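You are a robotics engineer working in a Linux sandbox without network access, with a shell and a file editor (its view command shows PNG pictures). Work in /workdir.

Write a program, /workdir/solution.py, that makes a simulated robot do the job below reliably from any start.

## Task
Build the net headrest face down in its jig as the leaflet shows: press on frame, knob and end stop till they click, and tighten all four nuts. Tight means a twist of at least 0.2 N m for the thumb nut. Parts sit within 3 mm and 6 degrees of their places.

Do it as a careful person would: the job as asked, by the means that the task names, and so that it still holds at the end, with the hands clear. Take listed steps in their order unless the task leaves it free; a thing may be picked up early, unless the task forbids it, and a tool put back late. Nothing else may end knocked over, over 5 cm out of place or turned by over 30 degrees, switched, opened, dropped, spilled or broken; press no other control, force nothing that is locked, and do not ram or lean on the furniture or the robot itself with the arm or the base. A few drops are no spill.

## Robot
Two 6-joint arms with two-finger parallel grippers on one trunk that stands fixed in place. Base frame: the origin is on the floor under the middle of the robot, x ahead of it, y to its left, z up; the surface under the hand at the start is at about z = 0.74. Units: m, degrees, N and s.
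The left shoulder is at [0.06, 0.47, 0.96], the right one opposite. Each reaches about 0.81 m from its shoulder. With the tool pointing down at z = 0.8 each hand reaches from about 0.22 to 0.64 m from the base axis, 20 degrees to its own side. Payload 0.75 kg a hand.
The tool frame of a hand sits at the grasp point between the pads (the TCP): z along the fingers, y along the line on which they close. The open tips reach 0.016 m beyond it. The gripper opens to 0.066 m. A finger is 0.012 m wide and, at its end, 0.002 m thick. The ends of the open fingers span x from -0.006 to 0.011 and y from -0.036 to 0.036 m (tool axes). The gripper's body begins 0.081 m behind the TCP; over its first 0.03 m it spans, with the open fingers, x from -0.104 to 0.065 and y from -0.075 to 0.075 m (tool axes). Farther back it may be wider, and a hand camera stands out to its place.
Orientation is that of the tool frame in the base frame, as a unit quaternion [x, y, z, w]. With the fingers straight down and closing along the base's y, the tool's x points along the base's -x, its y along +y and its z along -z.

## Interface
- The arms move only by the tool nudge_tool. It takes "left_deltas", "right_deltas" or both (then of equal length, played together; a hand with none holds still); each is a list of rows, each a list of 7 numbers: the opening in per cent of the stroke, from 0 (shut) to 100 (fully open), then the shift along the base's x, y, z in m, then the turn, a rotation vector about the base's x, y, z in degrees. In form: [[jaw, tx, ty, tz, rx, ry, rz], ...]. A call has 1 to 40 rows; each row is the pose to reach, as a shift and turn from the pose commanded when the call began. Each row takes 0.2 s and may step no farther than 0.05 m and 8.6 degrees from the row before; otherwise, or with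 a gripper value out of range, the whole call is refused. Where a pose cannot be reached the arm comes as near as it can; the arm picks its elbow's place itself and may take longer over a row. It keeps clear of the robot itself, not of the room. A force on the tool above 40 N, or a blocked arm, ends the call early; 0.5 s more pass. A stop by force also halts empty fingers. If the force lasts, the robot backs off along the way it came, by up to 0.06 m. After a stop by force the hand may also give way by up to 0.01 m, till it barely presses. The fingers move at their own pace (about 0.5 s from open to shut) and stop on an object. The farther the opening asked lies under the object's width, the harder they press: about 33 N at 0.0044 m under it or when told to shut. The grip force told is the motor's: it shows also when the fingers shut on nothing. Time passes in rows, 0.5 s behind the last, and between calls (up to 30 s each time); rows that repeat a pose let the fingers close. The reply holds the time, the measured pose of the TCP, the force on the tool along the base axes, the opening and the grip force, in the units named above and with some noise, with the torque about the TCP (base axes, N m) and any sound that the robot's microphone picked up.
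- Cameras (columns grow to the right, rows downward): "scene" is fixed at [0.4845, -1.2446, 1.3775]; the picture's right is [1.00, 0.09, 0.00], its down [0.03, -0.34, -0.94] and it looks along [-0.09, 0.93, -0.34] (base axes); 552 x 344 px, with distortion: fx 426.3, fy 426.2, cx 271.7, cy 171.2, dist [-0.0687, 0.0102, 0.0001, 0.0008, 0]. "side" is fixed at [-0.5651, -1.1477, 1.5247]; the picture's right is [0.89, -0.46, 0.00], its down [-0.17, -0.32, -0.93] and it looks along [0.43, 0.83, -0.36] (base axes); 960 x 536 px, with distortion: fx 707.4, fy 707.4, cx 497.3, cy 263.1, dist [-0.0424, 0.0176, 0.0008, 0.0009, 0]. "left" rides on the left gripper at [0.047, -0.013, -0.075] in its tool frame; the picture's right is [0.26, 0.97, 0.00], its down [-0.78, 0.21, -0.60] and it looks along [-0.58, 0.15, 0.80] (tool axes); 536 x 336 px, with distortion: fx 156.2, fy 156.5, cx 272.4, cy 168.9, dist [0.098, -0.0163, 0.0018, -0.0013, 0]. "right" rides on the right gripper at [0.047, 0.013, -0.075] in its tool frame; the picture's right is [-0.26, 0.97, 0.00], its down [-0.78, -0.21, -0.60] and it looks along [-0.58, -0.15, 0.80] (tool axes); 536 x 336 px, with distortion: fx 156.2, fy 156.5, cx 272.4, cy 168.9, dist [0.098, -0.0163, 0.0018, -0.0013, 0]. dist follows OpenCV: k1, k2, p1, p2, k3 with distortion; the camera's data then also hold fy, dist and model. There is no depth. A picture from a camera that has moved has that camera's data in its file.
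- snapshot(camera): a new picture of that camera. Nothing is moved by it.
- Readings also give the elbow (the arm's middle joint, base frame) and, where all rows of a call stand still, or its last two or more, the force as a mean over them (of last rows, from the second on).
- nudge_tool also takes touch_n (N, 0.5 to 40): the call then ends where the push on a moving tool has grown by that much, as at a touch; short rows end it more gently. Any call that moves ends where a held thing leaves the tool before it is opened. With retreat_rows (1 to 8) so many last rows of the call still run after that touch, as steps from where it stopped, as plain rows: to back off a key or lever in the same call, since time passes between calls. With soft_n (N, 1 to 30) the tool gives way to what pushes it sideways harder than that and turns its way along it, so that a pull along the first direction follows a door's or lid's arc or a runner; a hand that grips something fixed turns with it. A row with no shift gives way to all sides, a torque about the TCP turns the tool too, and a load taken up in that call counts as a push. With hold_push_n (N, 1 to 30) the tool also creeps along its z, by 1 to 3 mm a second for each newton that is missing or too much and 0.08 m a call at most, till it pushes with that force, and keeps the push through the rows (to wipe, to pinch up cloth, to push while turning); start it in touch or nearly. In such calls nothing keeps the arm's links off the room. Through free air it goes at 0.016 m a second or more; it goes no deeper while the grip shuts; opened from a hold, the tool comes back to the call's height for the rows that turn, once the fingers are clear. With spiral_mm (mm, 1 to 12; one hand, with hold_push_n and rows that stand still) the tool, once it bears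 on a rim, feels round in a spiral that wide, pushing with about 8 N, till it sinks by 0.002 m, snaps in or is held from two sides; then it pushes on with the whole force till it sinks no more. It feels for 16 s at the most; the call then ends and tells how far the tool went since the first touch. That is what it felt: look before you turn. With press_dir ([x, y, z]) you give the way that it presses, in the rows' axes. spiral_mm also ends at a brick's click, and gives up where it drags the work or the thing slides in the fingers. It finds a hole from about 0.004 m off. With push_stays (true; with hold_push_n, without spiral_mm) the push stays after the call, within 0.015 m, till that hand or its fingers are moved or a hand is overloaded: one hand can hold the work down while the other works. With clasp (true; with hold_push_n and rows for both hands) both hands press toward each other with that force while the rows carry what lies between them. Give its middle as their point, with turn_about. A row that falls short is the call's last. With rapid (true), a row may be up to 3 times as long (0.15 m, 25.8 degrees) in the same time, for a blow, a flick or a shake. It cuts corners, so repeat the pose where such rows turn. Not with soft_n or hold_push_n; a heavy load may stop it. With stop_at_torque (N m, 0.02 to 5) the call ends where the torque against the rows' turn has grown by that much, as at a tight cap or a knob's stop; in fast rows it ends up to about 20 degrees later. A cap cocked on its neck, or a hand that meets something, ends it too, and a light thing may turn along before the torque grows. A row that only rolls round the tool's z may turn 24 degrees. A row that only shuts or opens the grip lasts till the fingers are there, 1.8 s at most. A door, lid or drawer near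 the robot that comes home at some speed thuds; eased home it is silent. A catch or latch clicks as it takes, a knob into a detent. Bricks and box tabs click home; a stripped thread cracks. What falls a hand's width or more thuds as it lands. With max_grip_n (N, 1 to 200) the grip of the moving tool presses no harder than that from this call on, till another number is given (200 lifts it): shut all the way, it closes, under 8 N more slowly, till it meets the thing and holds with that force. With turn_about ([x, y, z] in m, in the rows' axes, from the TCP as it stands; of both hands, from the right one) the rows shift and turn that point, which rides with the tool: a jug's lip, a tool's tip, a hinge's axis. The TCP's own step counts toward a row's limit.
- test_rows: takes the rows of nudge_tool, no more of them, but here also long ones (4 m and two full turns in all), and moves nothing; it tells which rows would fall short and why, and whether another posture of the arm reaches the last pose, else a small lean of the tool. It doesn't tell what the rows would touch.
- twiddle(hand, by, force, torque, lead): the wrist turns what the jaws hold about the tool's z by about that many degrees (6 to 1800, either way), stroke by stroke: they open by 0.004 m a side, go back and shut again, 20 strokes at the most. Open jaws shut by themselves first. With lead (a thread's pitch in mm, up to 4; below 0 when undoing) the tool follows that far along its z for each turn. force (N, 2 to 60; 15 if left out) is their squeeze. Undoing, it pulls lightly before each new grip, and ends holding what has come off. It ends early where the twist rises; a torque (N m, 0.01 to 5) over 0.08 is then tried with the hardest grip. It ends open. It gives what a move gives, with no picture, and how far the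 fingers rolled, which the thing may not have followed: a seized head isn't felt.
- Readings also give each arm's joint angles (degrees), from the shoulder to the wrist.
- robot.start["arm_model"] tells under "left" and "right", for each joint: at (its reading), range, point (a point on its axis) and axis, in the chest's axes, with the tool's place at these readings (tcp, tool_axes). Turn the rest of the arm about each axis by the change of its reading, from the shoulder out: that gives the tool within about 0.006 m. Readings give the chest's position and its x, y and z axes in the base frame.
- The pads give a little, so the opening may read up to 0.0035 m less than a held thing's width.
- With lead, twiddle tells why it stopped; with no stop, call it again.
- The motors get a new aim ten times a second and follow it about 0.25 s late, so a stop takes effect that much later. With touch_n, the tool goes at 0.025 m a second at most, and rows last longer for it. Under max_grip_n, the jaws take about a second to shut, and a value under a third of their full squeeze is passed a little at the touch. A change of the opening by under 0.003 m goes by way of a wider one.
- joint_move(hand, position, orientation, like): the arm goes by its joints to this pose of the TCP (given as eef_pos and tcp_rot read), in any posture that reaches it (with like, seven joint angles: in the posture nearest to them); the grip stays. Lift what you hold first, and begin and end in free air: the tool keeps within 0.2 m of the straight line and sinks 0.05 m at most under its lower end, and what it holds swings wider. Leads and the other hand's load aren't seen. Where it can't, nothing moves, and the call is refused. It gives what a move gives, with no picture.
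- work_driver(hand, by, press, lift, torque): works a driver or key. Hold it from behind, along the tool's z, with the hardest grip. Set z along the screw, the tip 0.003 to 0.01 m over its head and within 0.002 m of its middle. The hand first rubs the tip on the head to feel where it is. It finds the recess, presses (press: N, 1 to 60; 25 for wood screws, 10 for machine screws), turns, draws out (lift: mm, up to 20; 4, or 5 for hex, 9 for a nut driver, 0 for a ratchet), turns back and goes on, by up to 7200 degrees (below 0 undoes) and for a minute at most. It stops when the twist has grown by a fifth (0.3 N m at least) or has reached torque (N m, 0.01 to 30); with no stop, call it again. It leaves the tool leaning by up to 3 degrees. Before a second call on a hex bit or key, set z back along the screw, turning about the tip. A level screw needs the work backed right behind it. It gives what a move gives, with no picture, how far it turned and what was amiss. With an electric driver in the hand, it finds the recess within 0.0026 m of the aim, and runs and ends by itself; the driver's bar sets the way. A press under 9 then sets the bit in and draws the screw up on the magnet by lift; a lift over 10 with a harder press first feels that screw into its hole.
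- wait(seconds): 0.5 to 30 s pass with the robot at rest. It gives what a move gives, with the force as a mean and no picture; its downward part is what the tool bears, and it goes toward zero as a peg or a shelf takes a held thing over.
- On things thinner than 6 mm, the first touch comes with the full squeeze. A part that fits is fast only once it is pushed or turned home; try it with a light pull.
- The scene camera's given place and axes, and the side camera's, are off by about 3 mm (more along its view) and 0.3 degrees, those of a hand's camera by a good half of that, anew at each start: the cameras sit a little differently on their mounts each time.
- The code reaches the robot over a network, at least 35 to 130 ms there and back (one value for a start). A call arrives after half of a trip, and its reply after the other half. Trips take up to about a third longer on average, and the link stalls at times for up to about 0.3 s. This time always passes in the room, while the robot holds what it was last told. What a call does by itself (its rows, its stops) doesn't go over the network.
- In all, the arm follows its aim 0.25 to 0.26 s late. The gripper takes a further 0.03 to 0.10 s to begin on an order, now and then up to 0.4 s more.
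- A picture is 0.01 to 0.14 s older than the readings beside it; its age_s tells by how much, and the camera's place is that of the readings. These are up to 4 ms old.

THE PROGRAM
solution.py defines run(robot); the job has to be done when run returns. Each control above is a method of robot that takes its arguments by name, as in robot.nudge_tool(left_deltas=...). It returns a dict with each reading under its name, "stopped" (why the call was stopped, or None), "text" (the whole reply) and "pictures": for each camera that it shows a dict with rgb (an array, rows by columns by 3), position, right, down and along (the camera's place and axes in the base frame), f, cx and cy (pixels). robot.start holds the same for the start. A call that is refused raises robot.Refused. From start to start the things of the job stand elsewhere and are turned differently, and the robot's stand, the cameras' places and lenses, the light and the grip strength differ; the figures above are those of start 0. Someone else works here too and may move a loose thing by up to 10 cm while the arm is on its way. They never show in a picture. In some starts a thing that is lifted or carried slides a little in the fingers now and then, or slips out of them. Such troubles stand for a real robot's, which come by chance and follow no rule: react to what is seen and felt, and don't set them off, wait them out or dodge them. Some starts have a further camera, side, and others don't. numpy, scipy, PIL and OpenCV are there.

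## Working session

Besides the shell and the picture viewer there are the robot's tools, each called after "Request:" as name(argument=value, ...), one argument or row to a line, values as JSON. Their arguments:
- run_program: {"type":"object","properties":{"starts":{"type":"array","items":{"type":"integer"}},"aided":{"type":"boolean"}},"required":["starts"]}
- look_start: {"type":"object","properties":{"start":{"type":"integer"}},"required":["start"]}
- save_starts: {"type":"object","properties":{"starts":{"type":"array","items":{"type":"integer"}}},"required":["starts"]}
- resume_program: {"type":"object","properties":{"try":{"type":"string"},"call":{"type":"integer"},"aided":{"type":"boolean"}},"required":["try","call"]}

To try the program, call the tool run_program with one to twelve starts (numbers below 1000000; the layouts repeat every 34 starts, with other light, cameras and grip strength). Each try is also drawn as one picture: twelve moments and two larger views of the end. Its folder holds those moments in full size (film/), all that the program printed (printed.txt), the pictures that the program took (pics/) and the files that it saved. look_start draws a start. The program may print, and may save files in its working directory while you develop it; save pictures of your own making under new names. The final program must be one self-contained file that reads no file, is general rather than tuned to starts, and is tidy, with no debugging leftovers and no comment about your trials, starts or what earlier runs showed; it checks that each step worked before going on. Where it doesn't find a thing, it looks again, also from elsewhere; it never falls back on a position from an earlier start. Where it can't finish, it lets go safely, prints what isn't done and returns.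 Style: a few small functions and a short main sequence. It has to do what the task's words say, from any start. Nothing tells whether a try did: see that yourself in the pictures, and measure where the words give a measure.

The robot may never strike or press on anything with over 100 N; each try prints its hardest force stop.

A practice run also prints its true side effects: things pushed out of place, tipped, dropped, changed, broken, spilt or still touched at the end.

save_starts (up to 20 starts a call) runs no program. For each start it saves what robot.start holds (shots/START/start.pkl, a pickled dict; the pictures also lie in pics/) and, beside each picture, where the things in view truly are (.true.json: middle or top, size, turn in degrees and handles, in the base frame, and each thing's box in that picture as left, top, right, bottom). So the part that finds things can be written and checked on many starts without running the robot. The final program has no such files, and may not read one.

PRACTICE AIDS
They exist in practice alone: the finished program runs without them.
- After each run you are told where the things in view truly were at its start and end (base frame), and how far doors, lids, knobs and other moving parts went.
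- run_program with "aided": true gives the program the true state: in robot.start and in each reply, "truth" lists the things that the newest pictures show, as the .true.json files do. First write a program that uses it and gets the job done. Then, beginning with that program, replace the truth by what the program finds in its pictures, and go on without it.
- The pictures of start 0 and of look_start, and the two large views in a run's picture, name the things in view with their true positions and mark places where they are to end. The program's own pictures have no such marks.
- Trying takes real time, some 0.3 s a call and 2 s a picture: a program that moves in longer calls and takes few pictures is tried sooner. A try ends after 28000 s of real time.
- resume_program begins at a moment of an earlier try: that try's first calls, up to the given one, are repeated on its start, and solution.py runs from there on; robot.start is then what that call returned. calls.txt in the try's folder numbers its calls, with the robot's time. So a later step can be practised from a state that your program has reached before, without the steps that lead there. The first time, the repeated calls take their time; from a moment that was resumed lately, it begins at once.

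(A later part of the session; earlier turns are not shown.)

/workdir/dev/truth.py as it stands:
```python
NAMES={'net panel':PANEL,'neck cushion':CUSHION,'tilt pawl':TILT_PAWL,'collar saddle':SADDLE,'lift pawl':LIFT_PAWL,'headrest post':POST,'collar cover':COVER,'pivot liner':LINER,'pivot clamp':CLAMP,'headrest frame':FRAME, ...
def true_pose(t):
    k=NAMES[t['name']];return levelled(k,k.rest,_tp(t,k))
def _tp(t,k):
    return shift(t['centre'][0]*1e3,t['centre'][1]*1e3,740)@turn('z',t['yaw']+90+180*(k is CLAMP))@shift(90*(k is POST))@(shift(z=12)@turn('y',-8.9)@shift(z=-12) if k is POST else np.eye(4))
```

```bash
cd /workdir; ls -la dev dev/src; cat dev/mk.sh
```

```text
dev:
total 20876
drwxr-xr-x 4 agent agent     4096 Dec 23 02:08 .
drwxr-xr-x 8 agent agent     4096 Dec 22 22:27 ..
-rw-r--r-- 1 agent agent      430 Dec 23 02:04 a.txt
-rw-r--r-- 1 agent agent     1880 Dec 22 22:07 armfit.py
-rw-r--r-- 1 agent agent      465 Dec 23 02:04 b.txt
-rw-r--r-- 1 agent agent     3326 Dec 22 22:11 ba.py
-rw-r--r-- 1 agent agent    24043 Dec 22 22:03 boot.pkl
-rw-r--r-- 1 agent agent      869 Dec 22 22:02 boot.py
-rw-r--r-- 1 agent agent     1163 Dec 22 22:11 cal.pkl
-rw-r--r-- 1 agent agent     1079 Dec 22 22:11 cal.py
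-rw-r--r-- 1 agent agent     1314 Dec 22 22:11 d16.py
-rw-r--r-- 1 agent agent     2774 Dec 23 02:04 dv.py
-rw-r--r-- 1 agent agent      295 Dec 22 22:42 ed.py
-rwxr-xr-x 1 agent agent      197 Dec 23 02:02 f.sh
-rw-r--r-- 1 agent agent     1448 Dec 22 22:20 fr.py
-rw-r--r-- 1 agent agent     1226 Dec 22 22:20 fr2.py
-rw-r--r-- 1 agent agent      697 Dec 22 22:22 fr3.py
-rw-r--r-- 1 agent agent     2256 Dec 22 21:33 geo.py
-rw-r--r-- 1 agent agent      545 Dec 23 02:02 hs.py
-rw-r--r-- 1 agent agent      599 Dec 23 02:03 ins.py
-rw-r--r-- 1 agent agent    21923 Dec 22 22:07 jig.pkl
-rw-r--r-- 1 agent agent      771 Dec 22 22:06 jigba.py
-rw-r--r-- 1 agent agent     1416 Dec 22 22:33 lag.py
-rw-r--r-- 1 agent agent  5261536 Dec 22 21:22 leaflet.png
-rw-r--r-- 1 agent agent 15280390 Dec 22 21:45 leaflet_flat.png
-rw-r--r-- 1 agent agent      633 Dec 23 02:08 lib.py
-rw-r--r-- 1 agent agent   549291 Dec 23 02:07 m.png
-rw-r--r-- 1 agent agent     3547 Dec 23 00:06 main1.py
-rw-r--r-- 1 agent agent     1732 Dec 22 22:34 main2.py
-rw-r--r-- 1 agent agent      300 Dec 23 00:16 main3.py
-rw-r--r-- 1 agent agent     1547 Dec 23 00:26 main4.py
-rwxr-xr-x 1 agent agent      211 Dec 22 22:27 mk.sh
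-rw-r--r-- 1 agent agent     2194 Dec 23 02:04 mo.py
-rw-r--r-- 1 agent agent     3099 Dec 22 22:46 mock.py
-rw-r--r-- 1 agent agent      997 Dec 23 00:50 mockx.py
-rw-r--r-- 1 agent agent     4535 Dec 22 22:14 models.py
-rw-r--r-- 1 agent agent     3399 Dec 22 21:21 mosaic.py
-rw-r--r-- 1 agent agent     5211 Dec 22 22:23 old_kin.py
-rw-r--r-- 1 agent agent     1975 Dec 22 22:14 pba.py
-rw-r--r-- 1 agent agent      446 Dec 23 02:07 q.py
-rw-r--r-- 1 agent agent     1248 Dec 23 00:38 rec.py
drwxr-xr-x 2 agent agent     4096 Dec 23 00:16 src
drwxr-xr-x 2 agent agent     4096 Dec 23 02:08 src_023
-rw-r--r-- 1 agent agent     1250 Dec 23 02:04 sv.py
-rw-r--r-- 1 agent agent     1528 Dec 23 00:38 t.py
-rw-r--r-- 1 agent agent      510 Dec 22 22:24 t2.py
-rw-r--r-- 1 agent agent     4108 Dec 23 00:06 tail.py
-rw-r--r-- 1 agent agent     1096 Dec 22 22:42 top.py
-rw-r--r-- 1 agent agent      555 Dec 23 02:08 truth.py
-rw-r--r-- 1 agent agent     2203 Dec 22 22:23 vz.py
-rw-r--r-- 1 agent agent     1211 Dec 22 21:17 x1.py
-rw-r--r-- 1 agent agent      975 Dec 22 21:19 x2.py
-rw-r--r-- 1 agent agent     1423 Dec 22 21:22 x3.py
-rw-r--r-- 1 agent agent      850 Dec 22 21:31 x4.py
-rw-r--r-- 1 agent agent     1158 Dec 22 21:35 x5.py
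-rw-r--r-- 1 agent agent     1951 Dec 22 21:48 x6.py
-rw-r--r-- 1 agent agent     1220 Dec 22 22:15 x7.py
-rw-r--r-- 1 agent agent     3089 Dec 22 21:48 xlib.py

dev/src:
total 96
drwxr-xr-x 2 agent agent  4096 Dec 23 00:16 .
drwxr-xr-x 4 agent agent  4096 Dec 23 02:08 ..
-rw-r--r-- 1 agent agent  8995 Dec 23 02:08 a_geometry.py
-rw-r--r-- 1 agent agent 11420 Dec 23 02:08 b_parts.py
-rw-r--r-- 1 agent agent  7970 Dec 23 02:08 c_vision.py
-rw-r--r-- 1 agent agent  5958 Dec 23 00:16 d_kinematics.py
-rw-r--r-- 1 agent agent  6261 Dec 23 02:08 e_arm.py
-rw-r--r-- 1 agent agent 16371 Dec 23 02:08 f_plan.py
-rw-r--r-- 1 agent agent  3440 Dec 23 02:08 g_cell.py
-rw-r--r-- 1 agent agent 11002 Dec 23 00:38 h_survey.py
-rw-r--r-- 1 agent agent  7737 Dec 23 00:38 i_build.py
#!/bin/bash
# mk.sh main.py "RESUME=None;LAST=3"
cd /workdir/dev; (cat src/*.py truth.py; echo "RESUME=None;LAST=99;$2"; [ -n "$1" ] && cat $1; cat tail.py) > ../solution.py; python -m py_compile ../solution.py
```

```bash
cd /workdir/dev/src; wc -l *; cat a_geometry.py b_parts.py
```

```text
  221 a_geometry.py
  191 b_parts.py
  145 c_vision.py
  123 d_kinematics.py
  134 e_arm.py
  308 f_plan.py
   82 g_cell.py
  232 h_survey.py
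  170 i_build.py
 1606 total
"""Builds the net headrest in its jig with two arms and their hand cameras.

Lengths are in millimetres and angles in degrees; poses are 4 x 4 matrices in the jig's frame: origin on the table
under the middle of the net panel's place, x away from the robot, z up.
"""
import collections
import contextlib
import functools
import itertools

import cv2
import numpy as np
from scipy.spatial import ConvexHull
from scipy.spatial.transform import Rotation

cv2.setNumThreads(1)

TABLE = 740.0


# ---------------------------------------------------------------- poses

def shift(x=0.0, y=0.0, z=0.0):
    pose = np.zeros(np.broadcast(x, y, z).shape + (4, 4)) + np.eye(4)
    pose[..., 0, 3], pose[..., 1, 3], pose[..., 2, 3] = x, y, z
    return pose


def turn(axis, degrees):
    i, j = {"x": (1, 2), "y": (2, 0), "z": (0, 1)}[axis]
    pose = np.zeros(np.shape(degrees) + (4, 4)) + np.eye(4)
    pose[..., i, i] = pose[..., j, j] = np.cos(np.radians(degrees))
    pose[..., j, i] = np.sin(np.radians(degrees))
    pose[..., i, j] = -pose[..., j, i]
    return pose


def from_twist(twist):
    pose = shift(*twist[:3])
    pose[:3, :3] = cv2.Rodrigues(np.radians(np.asarray(twist[3:], float)))[0]
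    return pose


def to_twist(pose):
    return np.r_[pose[:3, 3], Rotation.from_matrix(pose[:3, :3]).as_rotvec(degrees=True)]


def inv(pose):
    return np.linalg.inv(pose)


def apply(pose, points):
    origin = pose[:3, 3] if pose.ndim == 2 else pose[..., None, :3, 3]
    return np.asarray(points, float) @ np.swapaxes(pose[..., :3, :3], -1, -2) + origin


def unit(vectors):
    return vectors / (np.linalg.norm(vectors, axis=-1, keepdims=True) + 1e-9)


def yaw_of(pose):
    return np.degrees(np.arctan2(-pose[0, 1], pose[1, 1]))


def tilt_of(pose):
    return np.degrees(np.arccos(np.clip(pose[..., 2, 2], -1, 1)))


# ---------------------------------------------------------------- shapes

def outline(x, y, dx, dy, radius):
    """Corners of a rounded rectangle, anticlockwise."""
    steps = int(np.ceil(2 * np.sqrt(radius))) + 1
    corners = []
    for k, (sx, sy) in enumerate(((1, 1), (-1, 1), (-1, -1), (1, -1))):
        angles = np.radians(90 * k + np.linspace(0, 90, steps))
        corners.append(np.c_[x + sx * (dx / 2 - radius) + radius * np.cos(angles),
                             y + sy * (dy / 2 - radius) + radius * np.sin(angles)])
    corners = np.vstack(corners)
    return corners[np.linalg.norm(corners - np.roll(corners, 1, 0), axis=1) > 0.1]


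def outline_distance(points, x, y, dx, dy, radius):
    u = np.abs(points[..., 0] - x) - (dx / 2 - radius)
    v = np.abs(points[..., 1] - y) - (dy / 2 - radius)
    return np.hypot(np.maximum(u, 0), np.maximum(v, 0)) + np.minimum(np.maximum(u, v), 0) - radius


def edge_samples(start, end, first, second, paint):
    """Rows of point, direction, the two faces' normals, length and paint along edges."""
    length = np.linalg.norm(end - start, axis=1)
    count = np.ceil(length / 1.713).astype(int)
    share = np.concatenate([(np.arange(n) + 0.5) / n for n in count])[:, None]
    k = np.repeat(np.arange(len(count)), count)
    return np.c_[start[k] + (end - start)[k] * share, unit(end - start)[k], first[k], second[k],
                 length[k] / count[k], np.full(len(k), paint)]


def swept_edges(corners, profile, paint):
    sides = unit(np.roll(corners, -1, 0) - corners) @ [[0, -1], [1, 0]]
    mitre = sides + np.roll(sides, 1, 0)
    mitre /= (mitre * sides).sum(1, keepdims=True)
    rings = [np.c_[corners - inset * mitre, np.full(len(corners), z)] for z, inset in profile]
    up = np.tile([0.0, 0.0, 1.0], (len(corners), 1))
    walls = [unit(np.c_[sides * (z1 - z0), up[:, 2] * (i1 - i0)])
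             for (z0, i0), (z1, i1) in zip(profile, profile[1:])]
    faces = [np.c_[0.03 * sides, -up[:, 2]]] + walls + [up]
    edges = [(ring, np.roll(ring, -1, 0), faces[k], faces[k + 1]) for k, ring in enumerate(rings)]
    edges += [(rings[k], rings[k + 1], np.roll(wall, 1, 0), wall) for k, wall in enumerate(walls)]
    return edge_samples(*(np.vstack(column) for column in zip(*edges)), paint)


class Solid:
    """A rounded rectangle (x, y, dx, dy, radius), less its holes, swept through (z, inset) levels."""

    def __init__(self, paint, rect, levels, holes=(), frame=None):
        self.paint, self.rect, self.holes = paint, rect, holes
        self.profile = np.array([level if np.ndim(level) else (level, 0) for level in levels], float)
        self.frame = np.eye(4) if frame is None else frame
        self.back = inv(self.frame)
        x, y, dx, dy, _ = rect
        self.low = np.array([x - dx / 2, y - dy / 2, self.profile[0, 0]])
        self.high = np.array([x + dx / 2, y + dy / 2, self.profile[-1, 0]])

    def edges(self):
        bore = [(self.low[2], 0), (self.high[2], 0)]
        rows = [swept_edges(outline(*self.rect), self.profile, self.paint)]
        rows += [swept_edges(outline(*hole)[::-1], bore, self.paint) for hole in self.holes]
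        rows = np.vstack(rows)
        return moved_edges(self.frame, rows[self.own_distance(rows[:, :3]) < 0.3])

    def own_distance(self, points):
        z = points[..., 2]
        side = outline_distance(points, *self.rect) + np.interp(z, *self.profile.T)
        for hole in self.holes:
            side = np.maximum(side, -outline_distance(points, *hole))
        return np.maximum(side, np.maximum(self.low[2] - z, z - self.high[2]))

    def distance(self, points):
        return self.own_distance(apply(self.back, points))

    def hides(self, points, eye):
        points = apply(self.back, points)
        rays = apply(self.back, eye) - points + 1e-9
        a, b = (self.low - points) / rays, (self.high - points) / rays
        enter, leave = np.minimum(a, b).max(1).clip(0), np.maximum(a, b).min(1).clip(None, 1)
        hidden = enter < leave
        if hidden.any():
            along = enter[hidden, None] + (leave - enter)[hidden, None] * np.linspace(0.05, 0.95, 9)
            inside = self.own_distance(points[hidden, None] + rays[hidden, None] * along[..., None])
            hidden[hidden] = inside.min(1) < -0.2
        return hidden


class Hull(Solid):
    """The convex hull of some corners."""

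    def __init__(self, paint, corners):
        self.paint, self.corners, self.back = paint, np.array(corners, float), np.eye(4)
        self.hull = ConvexHull(self.corners)
        self.low, self.high = self.corners.min(0), self.corners.max(0)

    def edges(self):
        normals = self.hull.equations[:, :3]
        pairs = [(*np.delete(self.hull.simplices[a], k), a, b)
                 for (a, k), b in np.ndenumerate(self.hull.neighbors)
                 if a < b and normals[a] @ normals[b] < 0.995]
        start, end, a, b = np.array(pairs).T
        return edge_samples(self.corners[start], self.corners[end], normals[a], normals[b], self.paint)

    def own_distance(self, points):
        return (points @ self.hull.equations[:, :3].T + self.hull.equations[:, 3]).max(-1)


def moved_edges(pose, rows):
    rows = rows.copy()
    rows[:, :12] = (rows[:, :12].reshape(-1, 3) @ pose[:3, :3].T).reshape(-1, 12)
    rows[:, :3] += pose[:3, 3]
    return rows


class Shape:
    """A union of solids, with the edges that can show in a picture."""

    def __init__(self, *solids):
        self.solids = solids
        self.pieces = [self.open_edges(solid) for solid in solids]
        self.edges = np.vstack(self.pieces)
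        self.low, self.high = self.edges[:, :3].min(0), self.edges[:, :3].max(0)

    def open_edges(self, solid):
        rows = solid.edges()
        for other in self.solids:
            if other is not solid:
                point, a, b = rows[:, :3], rows[:, 6:9], rows[:, 9:12]
                beside, across, beyond = (other.distance(point + i * a + j * b) < 0
                                          for i, j in ((0.4, -0.3), (-0.3, 0.4), (0.3, 0.3)))
                buried = (other.distance(point) < -0.3) | (beside & across) | ((beside | across) & ~beyond)
                rows = rows[~buried]
        return rows

    def distance(self, points):
        return np.min([solid.distance(points) for solid in self.solids], axis=0)

    def skin(self):
        """Points spread evenly over the surface, and their normals."""
        points = np.random.default_rng(0).uniform(self.low - 1, self.high + 1, (30000, 3))
        points = points[np.abs(self.distance(points) - 0.4) < 0.3]
        normals = unit(np.transpose([self.distance(points + 0.01 * axis) - self.distance(points) for axis in np.eye(3)]))
        return points - normals * self.distance(points)[:, None], normals

    def hides(self, points, eye):
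        rays = eye - points + 1e-9
        a, b = (self.low - points) / rays, (self.high - points) / rays
        near = np.minimum(a, b).max(1).clip(0) < np.maximum(a, b).min(1)
        if near.any():
            near[near] = np.any([solid.hides(points[near], eye) for solid in self.solids], axis=0)
        return near


# ---------------------------------------------------------------- the kit

# How a solid's side and top differ from what lies behind them in a picture.
WOOD, DARK, LIGHT, BLUE, RED, SHADED, WHITE, GREY, YELLOW, ANY, UNSEEN = range(11)
WARMER, YELLOWER, BLUER, REDDER = (1, 0, -1), (0.8, 0.4, -0.9), (-1, 0, 1), (1, -0.5, -0.5)
LIGHTER, DARKER, EITHER = (0.33,) * 3, (-0.33,) * 3, (0, 0, 0)
TINTS = np.array([(WARMER, WARMER), (DARKER, DARKER), (LIGHTER, LIGHTER), (BLUER, BLUER), (REDDER, REDDER),
                  (DARKER, LIGHTER), (EITHER, LIGHTER), (DARKER, EITHER), (YELLOWER, YELLOWER),
                  (EITHER, EITHER), (EITHER, EITHER)])

BOTH = (-1, 1)
ACROSS = turn("x", 90)
HALF_TURN, ROUND = (0, 180), tuple(range(0, 360, 20))


def disc(x, y, diameter):
    return x, y, diameter, diameter, diameter / 2


def mark(paint, rect, z):
    return Solid(paint, rect, (z - 0.05,))


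def stud(x, y, foot, top):
    return Solid(ANY, disc(x, y, 5.6), (foot, top - 1.5, (top, 1)))


Look = collections.namedtuple("Look", "height tones marks", defaults=[()])
Look.__doc__ = """The height of what shows of a part from above, the ranges of its lightness, warmth and redness
against the table's, and points that are lighter than they would be with the part turned round."""
BLACK, STEEL = ((-9, -0.3), (0.02, 0.45), (-0.2, 0.3)), ((-0.5, 0.4), (0.07, 0.45), (-0.2, 0.3))
PALE = (-0.4, 9), (0.1, 0.45), (-0.2, 0.3)
COBALT, SPONGE = ((-0.8, 9), (-9, -0.12), (-9, 9)), ((-0.7, 9), (0.5, 1.05), (-9, -0.2))
ORANGE, SCARLET = ((-9, 9), (0.8, 9), (-0.3, 0.4)), ((-9, 9), (0.6, 9), (0.45, 9))


class Kind:
    """A kind of part, as it stands in the headrest, with its origin in the middle of its underside.

    grips are (x, y, height of the fingertips, top of the gripped faces, direction of closing, width, cost);
    twins are the turns that leave the part looking the same; rest is how it lies on the table.
    """

    def __init__(self, name, look, solids, grips, twins=(0,), count=1, rest=np.eye(4)):
        self.name, self.shape, self.grips = name, Shape(*solids), np.array(grips, float)
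        self.look, self.twins, self.count = look, twins, count
        self.middle, points = (self.shape.low + self.shape.high) / 2, self.shape.edges[:, :3]
        points = points[np.unique(np.rint(points / 14), axis=0, return_index=True)[1]]
        self.balls, self.size = np.c_[points, np.full(len(points), 3.0)], self.shape.high - self.shape.low
        self.rest = self.laid(rest)

    def laid(self, turned):
        """The pose of the part, so turned, on the table with its middle over the origin."""
        lowest = apply(turned, self.shape.edges[:, :3])[:, 2].min()
        return shift(*-apply(turned, self.middle)[:2], -lowest) @ turned


JIG = Kind("jig", None,
           [Solid(WOOD, (0, 0, 155.2, 295.3, 8), (0, 9.6)),
            Solid(WOOD, (-124.75, 0, 129.5, 129.3, 8), (0, 9.6)),
            Solid(GREY, (-149.8, 0, 39.6, 103.7, 3), (9.6, 55.8)),
            *[Solid(WHITE, (65.9 * i, 70 * j, 9.1, 29.1, 3), (9.6, 16.6, (18.3, 1.3))) for i in BOTH for j in BOTH],
            *[Solid(WHITE, (0, 135.9 * j, 29.1, 9.1, 3), (9.6, 16.6, (18.3, 1.3))) for j in BOTH],
            *[Solid(ANY, disc(-149.8, 38 * j, 7.7), (55.8, 61.7, (64.5, 1.5))) for j in BOTH]], [])

PANEL = Kind("net panel",
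             Look(14, ((-9, -0.35), (-9, 0.45), (-9, 9)), [(x, 83.5 * j, 13) for x in (-36, -28, -20, -12) for j in BOTH]),
             [Solid(DARK, (0, 0, 120, 260, 35.5), (0, 16), [(0, 0, 89.4, 229.3, 22.5)]),
              Solid(UNSEEN, (0, 0, 100, 240, 26), (-0.5, 3)),
              *[Solid(SHADED, disc(0, 122.2 * j, 6.5), (16, 21.3, (23.3, 1))) for j in BOTH],
              *[Solid(LIGHT, (-27.1, 83.5 * j, 35.6, 3.5, 0), (11, 13)) for j in BOTH],
              *[Solid(LIGHT, (-11.05, 75.4 * j, 3.5, 16.2, 0), (11, 13)) for j in BOTH]],
             [(52.4 * i, y, 5, 16, 90, 15.3, (y / 24) ** 2) for i in BOTH for y in range(-60, 61, 20)]
             + [(x, 122.3 * j, 10.5, 16, 0, 15.3, 12) for j in BOTH for x in (-12, 12)])
CUSHION = Kind("cushion", Look(18, SPONGE), [Solid(YELLOW, (0, 0, 28, 160, 4.2), (0, 18.1, (22, 3.9)))],
               [(0, y, 8, 18.5, 90, 28, abs(y) / 30) for y in (-50, -25, 0, 25, 50)], HALF_TURN)
FRAME = Kind("frame", Look(12, BLACK),
             [Solid(DARK, (0, 0, 123.2, 263.5, 38), (0, 14.3), [(18, 0, 52.3, 225, 18.4)]),
              *[Solid(SHADED, (x, y, dx + 5, dy + 5, 0), (14.3, 22.4), [(x, y, dx, dy, 0)])
                for x, y, dx, dy in ((-42.1, 40.2, 25.2, 17.2), (-42.1, -40.2, 25.2, 17.2), (-21.3, 0, 15.2, 25.2))],
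              *[Solid(SHADED, disc(-42.1, 64.3 * j, 17.4), (14.3, 31.7)) for j in BOTH],
              *[stud(-42.1, 64.3 * j, 31.7, 58) for j in BOTH]],
             [(-34.9, y, 3, 14.3, 90, 53.5, (y / 20) ** 2) for y in range(-60, 61, 15)]
             + [(-21.3, 0, 15.8, 22.4, 0, 30.2, 9)])
TILT_PAWL = Kind("tilt pawl", Look(10, ORANGE), [Solid(RED, (0, 0, 14, 24, 1.8), (0, 13.4))],
                 [(0, 0, 5, 13, 0, 24, 0), (0, 0, 5, 13, 90, 14, 0.3)], HALF_TURN)
LINER = Kind("liner", Look(12, PALE),
             [Solid(WHITE, (0, 7.9, 24, 15.8, 0), (-8.1, 8.1), [disc(0, 16, 12.8)], ACROSS),
              *[mark(LIGHT, (9.2 * i, 0, 5.4, 16, 0.5), 15.8) for i in BOTH]],
             [(0, 0, 5.5, 15.6, 90, 24, 0), (0, 0, 4.5, 11, 0, 16, 1.5)], HALF_TURN, 2)
SADDLE = Kind("saddle", Look(22, BLACK),
              [Solid(DARK, (0, 0, 43.8, 108, 6), (0, 8)),
               *[Solid(DARK, (0, y * j, 43.8, 24, radius), (8, top)) for j in BOTH
                 for y, radius, top in ((42, 6, 36), (34.6, 0, 36), (20.3, 0, 20))],
               *[stud(0, 40 * j, 36, 61) for j in BOTH]],
              [(0, y * j, z, top, 90, 44, cost) for j in BOTH for y, z, top, cost in ((15, 8, 20, 0), (31, 21, 36, 0.7))]
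              + [(0, 38.3 * j, 24, 36, 0, 31.4, 4) for j in BOTH],
              HALF_TURN)
LIFT_PAWL = Kind("lift pawl", Look(9, COBALT),
                 [Solid(BLUE, (0, 0, 60, 15.9, 0), (0, 11.3)),
                  *[Solid(BLUE, (30.55 * i, 0, 13.9, 25.8, 2.8), (0, 11.3)) for i in BOTH]],
                 [(0, 0, 5, 11.3, 0, 16, 1)] + [(31 * i, 0, 2.5, 11.3, 0, 26, 0) for i in BOTH], HALF_TURN)
POST = Kind("post", Look(25, STEEL),
            [Solid(ANY, (-95.5, 0, 195, 44, 5), (30, 44.2, (46, 1.8))),
             Solid(ANY, disc(0, 12, 11.6), (-50, 50), frame=ACROSS),
             Solid(DARK, disc(0, 12, 24), (-22, 22), frame=ACROSS),
             Hull(ANY, [(x, 22 * j, z) for j in BOTH for x, z in ((2, 44), (8, 12), (-10, 13), (-35, 30), (-35, 44))]),
             *[Solid(SHADED, disc(x, 0, 8), (46, 52, (54, 1))) for x in (-50, -178)],
             *[mark(LIGHT, (x, 0, 1.8, 32, 0), 46) for x in (-65, -115, -165)]],
            [(x, 0, 32.5, 44.5, 0, 44, abs(x + 72) / 12) for x in (-72, -62, -50)],
            rest=turn("y", -8.9))
CLAMP = Kind("clamp", Look(11, PALE, [(x, y, 13) for x in BOTH for y in (-13, -11)]),
             [Solid(ANY, (0, 0, 26, 45, 5), (0, 11, (13, 1.4))), *[mark(ANY, (0, 0, 23, 42, 3.5), 13)] * 2,
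              *[mark(DARK, disc(0, 11.8, 6.5), 13)] * 4],
             [(0, 7, 2.5, 11.5, 90, 26, 0), (0, 0, 2.5, 11.5, 0, 45, 1)]
             + [(0, 15 * j, 3.5, 11.5, 90, 26, 3) for j in BOTH], count=2)
COVER = Kind("cover", Look(9, BLACK),
             [Solid(DARK, (0, 0, 44.2, 108, 6), (0, 9.2, (11.9, 2.7))),
              *[mark(DARK, disc(0, 40 * j, 7), 11.9) for j in BOTH]],
             [(0, y, 2.5, 9.5, 90, 44, abs(y) / 25) for y in (-25, 0, 25)], HALF_TURN)
NUT = Kind("thumb nut", Look(11, COBALT),
           [Solid(BLUE, disc(0, 0, 25.1), ((0, 2), 3, 12.5, (14, 1.5))), mark(WOOD, disc(0, 0, 9.8), 14)],
           [(0, 0, 3.5, 12.5, 0, 26, 0)], ROUND, 4)
END_STOP = Kind("end stop", Look(11, SCARLET), [Solid(RED, disc(0, 0, 22), (0, 12.3, (13.8, 1.5)))],
                [(0, 0, 3.5, 12.3, 0, 22, 0)], ROUND)
KNOB = Kind("knob", Look(25, PALE),
            [Solid(ANY, disc(0, 0, 19.5), (0, 20)), Solid(ANY, disc(0, 0, 27.5), (20, 25.8, (28, 2.2)))],
            [(0, 0, 17, 25.8, 0, 28, 0)], ROUND)
KINDS = (PANEL, FRAME, POST, SADDLE, COVER, CUSHION, LIFT_PAWL, TILT_PAWL, END_STOP, NUT, CLAMP, KNOB, LINER)


class Seat:
    """Where a part goes on its base, how far above that it first meets its guides and where it is let go."""

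    def __init__(self, kind, base, pose, entry, sunk=0.0):
        self.kind, self.base, self.pose, self.entry, self.sunk = kind, base, pose, entry, sunk

    def place(self):
        """The part's pose in the finished headrest."""
        return self.pose if self.base is JIG else seat_of(self.base).place() @ self.pose


def seat_of(kind):
    return next(seat for seat in SEATS if seat.kind is kind)


SEATS = [Seat(PANEL, JIG, shift(0, 0, 10), 9),
         Seat(CUSHION, PANEL, shift(-28.7, 0, 2.3), 13.7, 6),
         Seat(FRAME, PANEL, shift(0, 0, 16), 9),
         Seat(TILT_PAWL, FRAME, shift(-21.3, 0, 17.3), 5.2, 1.8),
         *[Seat(LINER, FRAME, shift(-42.1, 40.1 * j, 17.3), 5.2, 1.8) for j in BOTH],
         Seat(SADDLE, JIG, shift(-149.8, 0, 56.3), 7.5),
         Seat(LIFT_PAWL, SADDLE, shift(0, 0, 8), 12),
         Seat(POST, FRAME, shift(-42.1, 0, 20.2), 16),
         *[Seat(CLAMP, FRAME, shift(-42.1, 52.3 * j, 33) @ turn("z", 90 - 90 * j), 25) for j in BOTH],
         Seat(COVER, SADDLE, shift(0, 0, 36.7), 24.3),
         *[Seat(NUT, FRAME, shift(-42.1, 64.3 * j, 46), 12, 5) for j in BOTH],
         *[Seat(NUT, SADDLE, shift(0, 40 * j, 49), 12, 5) for j in BOTH],
         Seat(END_STOP, POST, shift(-178, 0, 46), 8),
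         Seat(KNOB, POST, shift(-50, 0, 46), 8)]

# The part of the table that the post will overhang.
OVERHANG = Shape(Solid(UNSEEN, (-195, 0, 130, 130, 30), (0, 30)))

# Room to keep out of: round the leaflet (from the middle of its lower edge) and round the robot's own stand (base frame).
LEAFLET = Shape(Hull(UNSEEN, [(x, 225 * j, z) for j in BOTH for x, z in ((-6, 0), (88, 270), (250, 0), (250, 270))]))
STAND = Shape(Solid(UNSEEN, (0, 0, 350, 1500, 0), (700, 840)))

# One finger and its knuckle in the tool's frame, with y counted from the fingertip's inner face.
FINGER = np.array([(8.9, 0, 16), (0, 0, 16), (9, 1.2, 16), (0, 1.2, 16),
                   (21, 4, -40), (20.7, 24.5, -40), (-19, 4.5, -45), (-19, 25, -45)])
KNUCKLE = np.array([(x, y, z) for y in (5, 33) for x, z in
                    ((22, -39), (28.5, -48), (29.5, -54), (20, -66), (-19, -45), (-19, -85), (10, -85))])
PAD, TIPS = (1.5, 0, 12.0), np.array([(-5.5, 0, 16), (9.5, 0, 16)])


def gripper_balls(opening):
    """Balls (x, y, z, radius) that fill the fingers and the hand."""
    balls = [(x, y, -96, 15) for x in (-8, 10) for y in range(-60, 61, 20)]
    balls += [(54, 12, -84, 13), (54, -12, -84, 13), (35, 0, -94, 13), (-80, 0, -120, 22), (-50, 0, -120, 25),
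              (0, 0, -125, 32), (0, 0, -160, 30), (0, 0, -200, 35)]
    balls += [(x, y, z, 8) for x, z in ((-98, -103), (-104, -115)) for y in (-15, 0, 15)]
    for back in (0.8, 4, 8, 13, 19, 26, 35, 45, 56, 70, 86):
        inner, outer = min(0.08 * back, 5), min(1.5 + 0.45 * back, 33)
        radius = (outer - inner) / 2
        low, high = np.clip(-0.5 - 0.31 * back, -19, -5.5) + radius, min(9 + 0.24 * back, 29) - radius
        balls += [(x, j * (opening / 2 + inner + radius), 16 - back, radius)
                  for x in np.linspace(low, high, 3) for j in BOTH]
    return np.array(balls, float)
```

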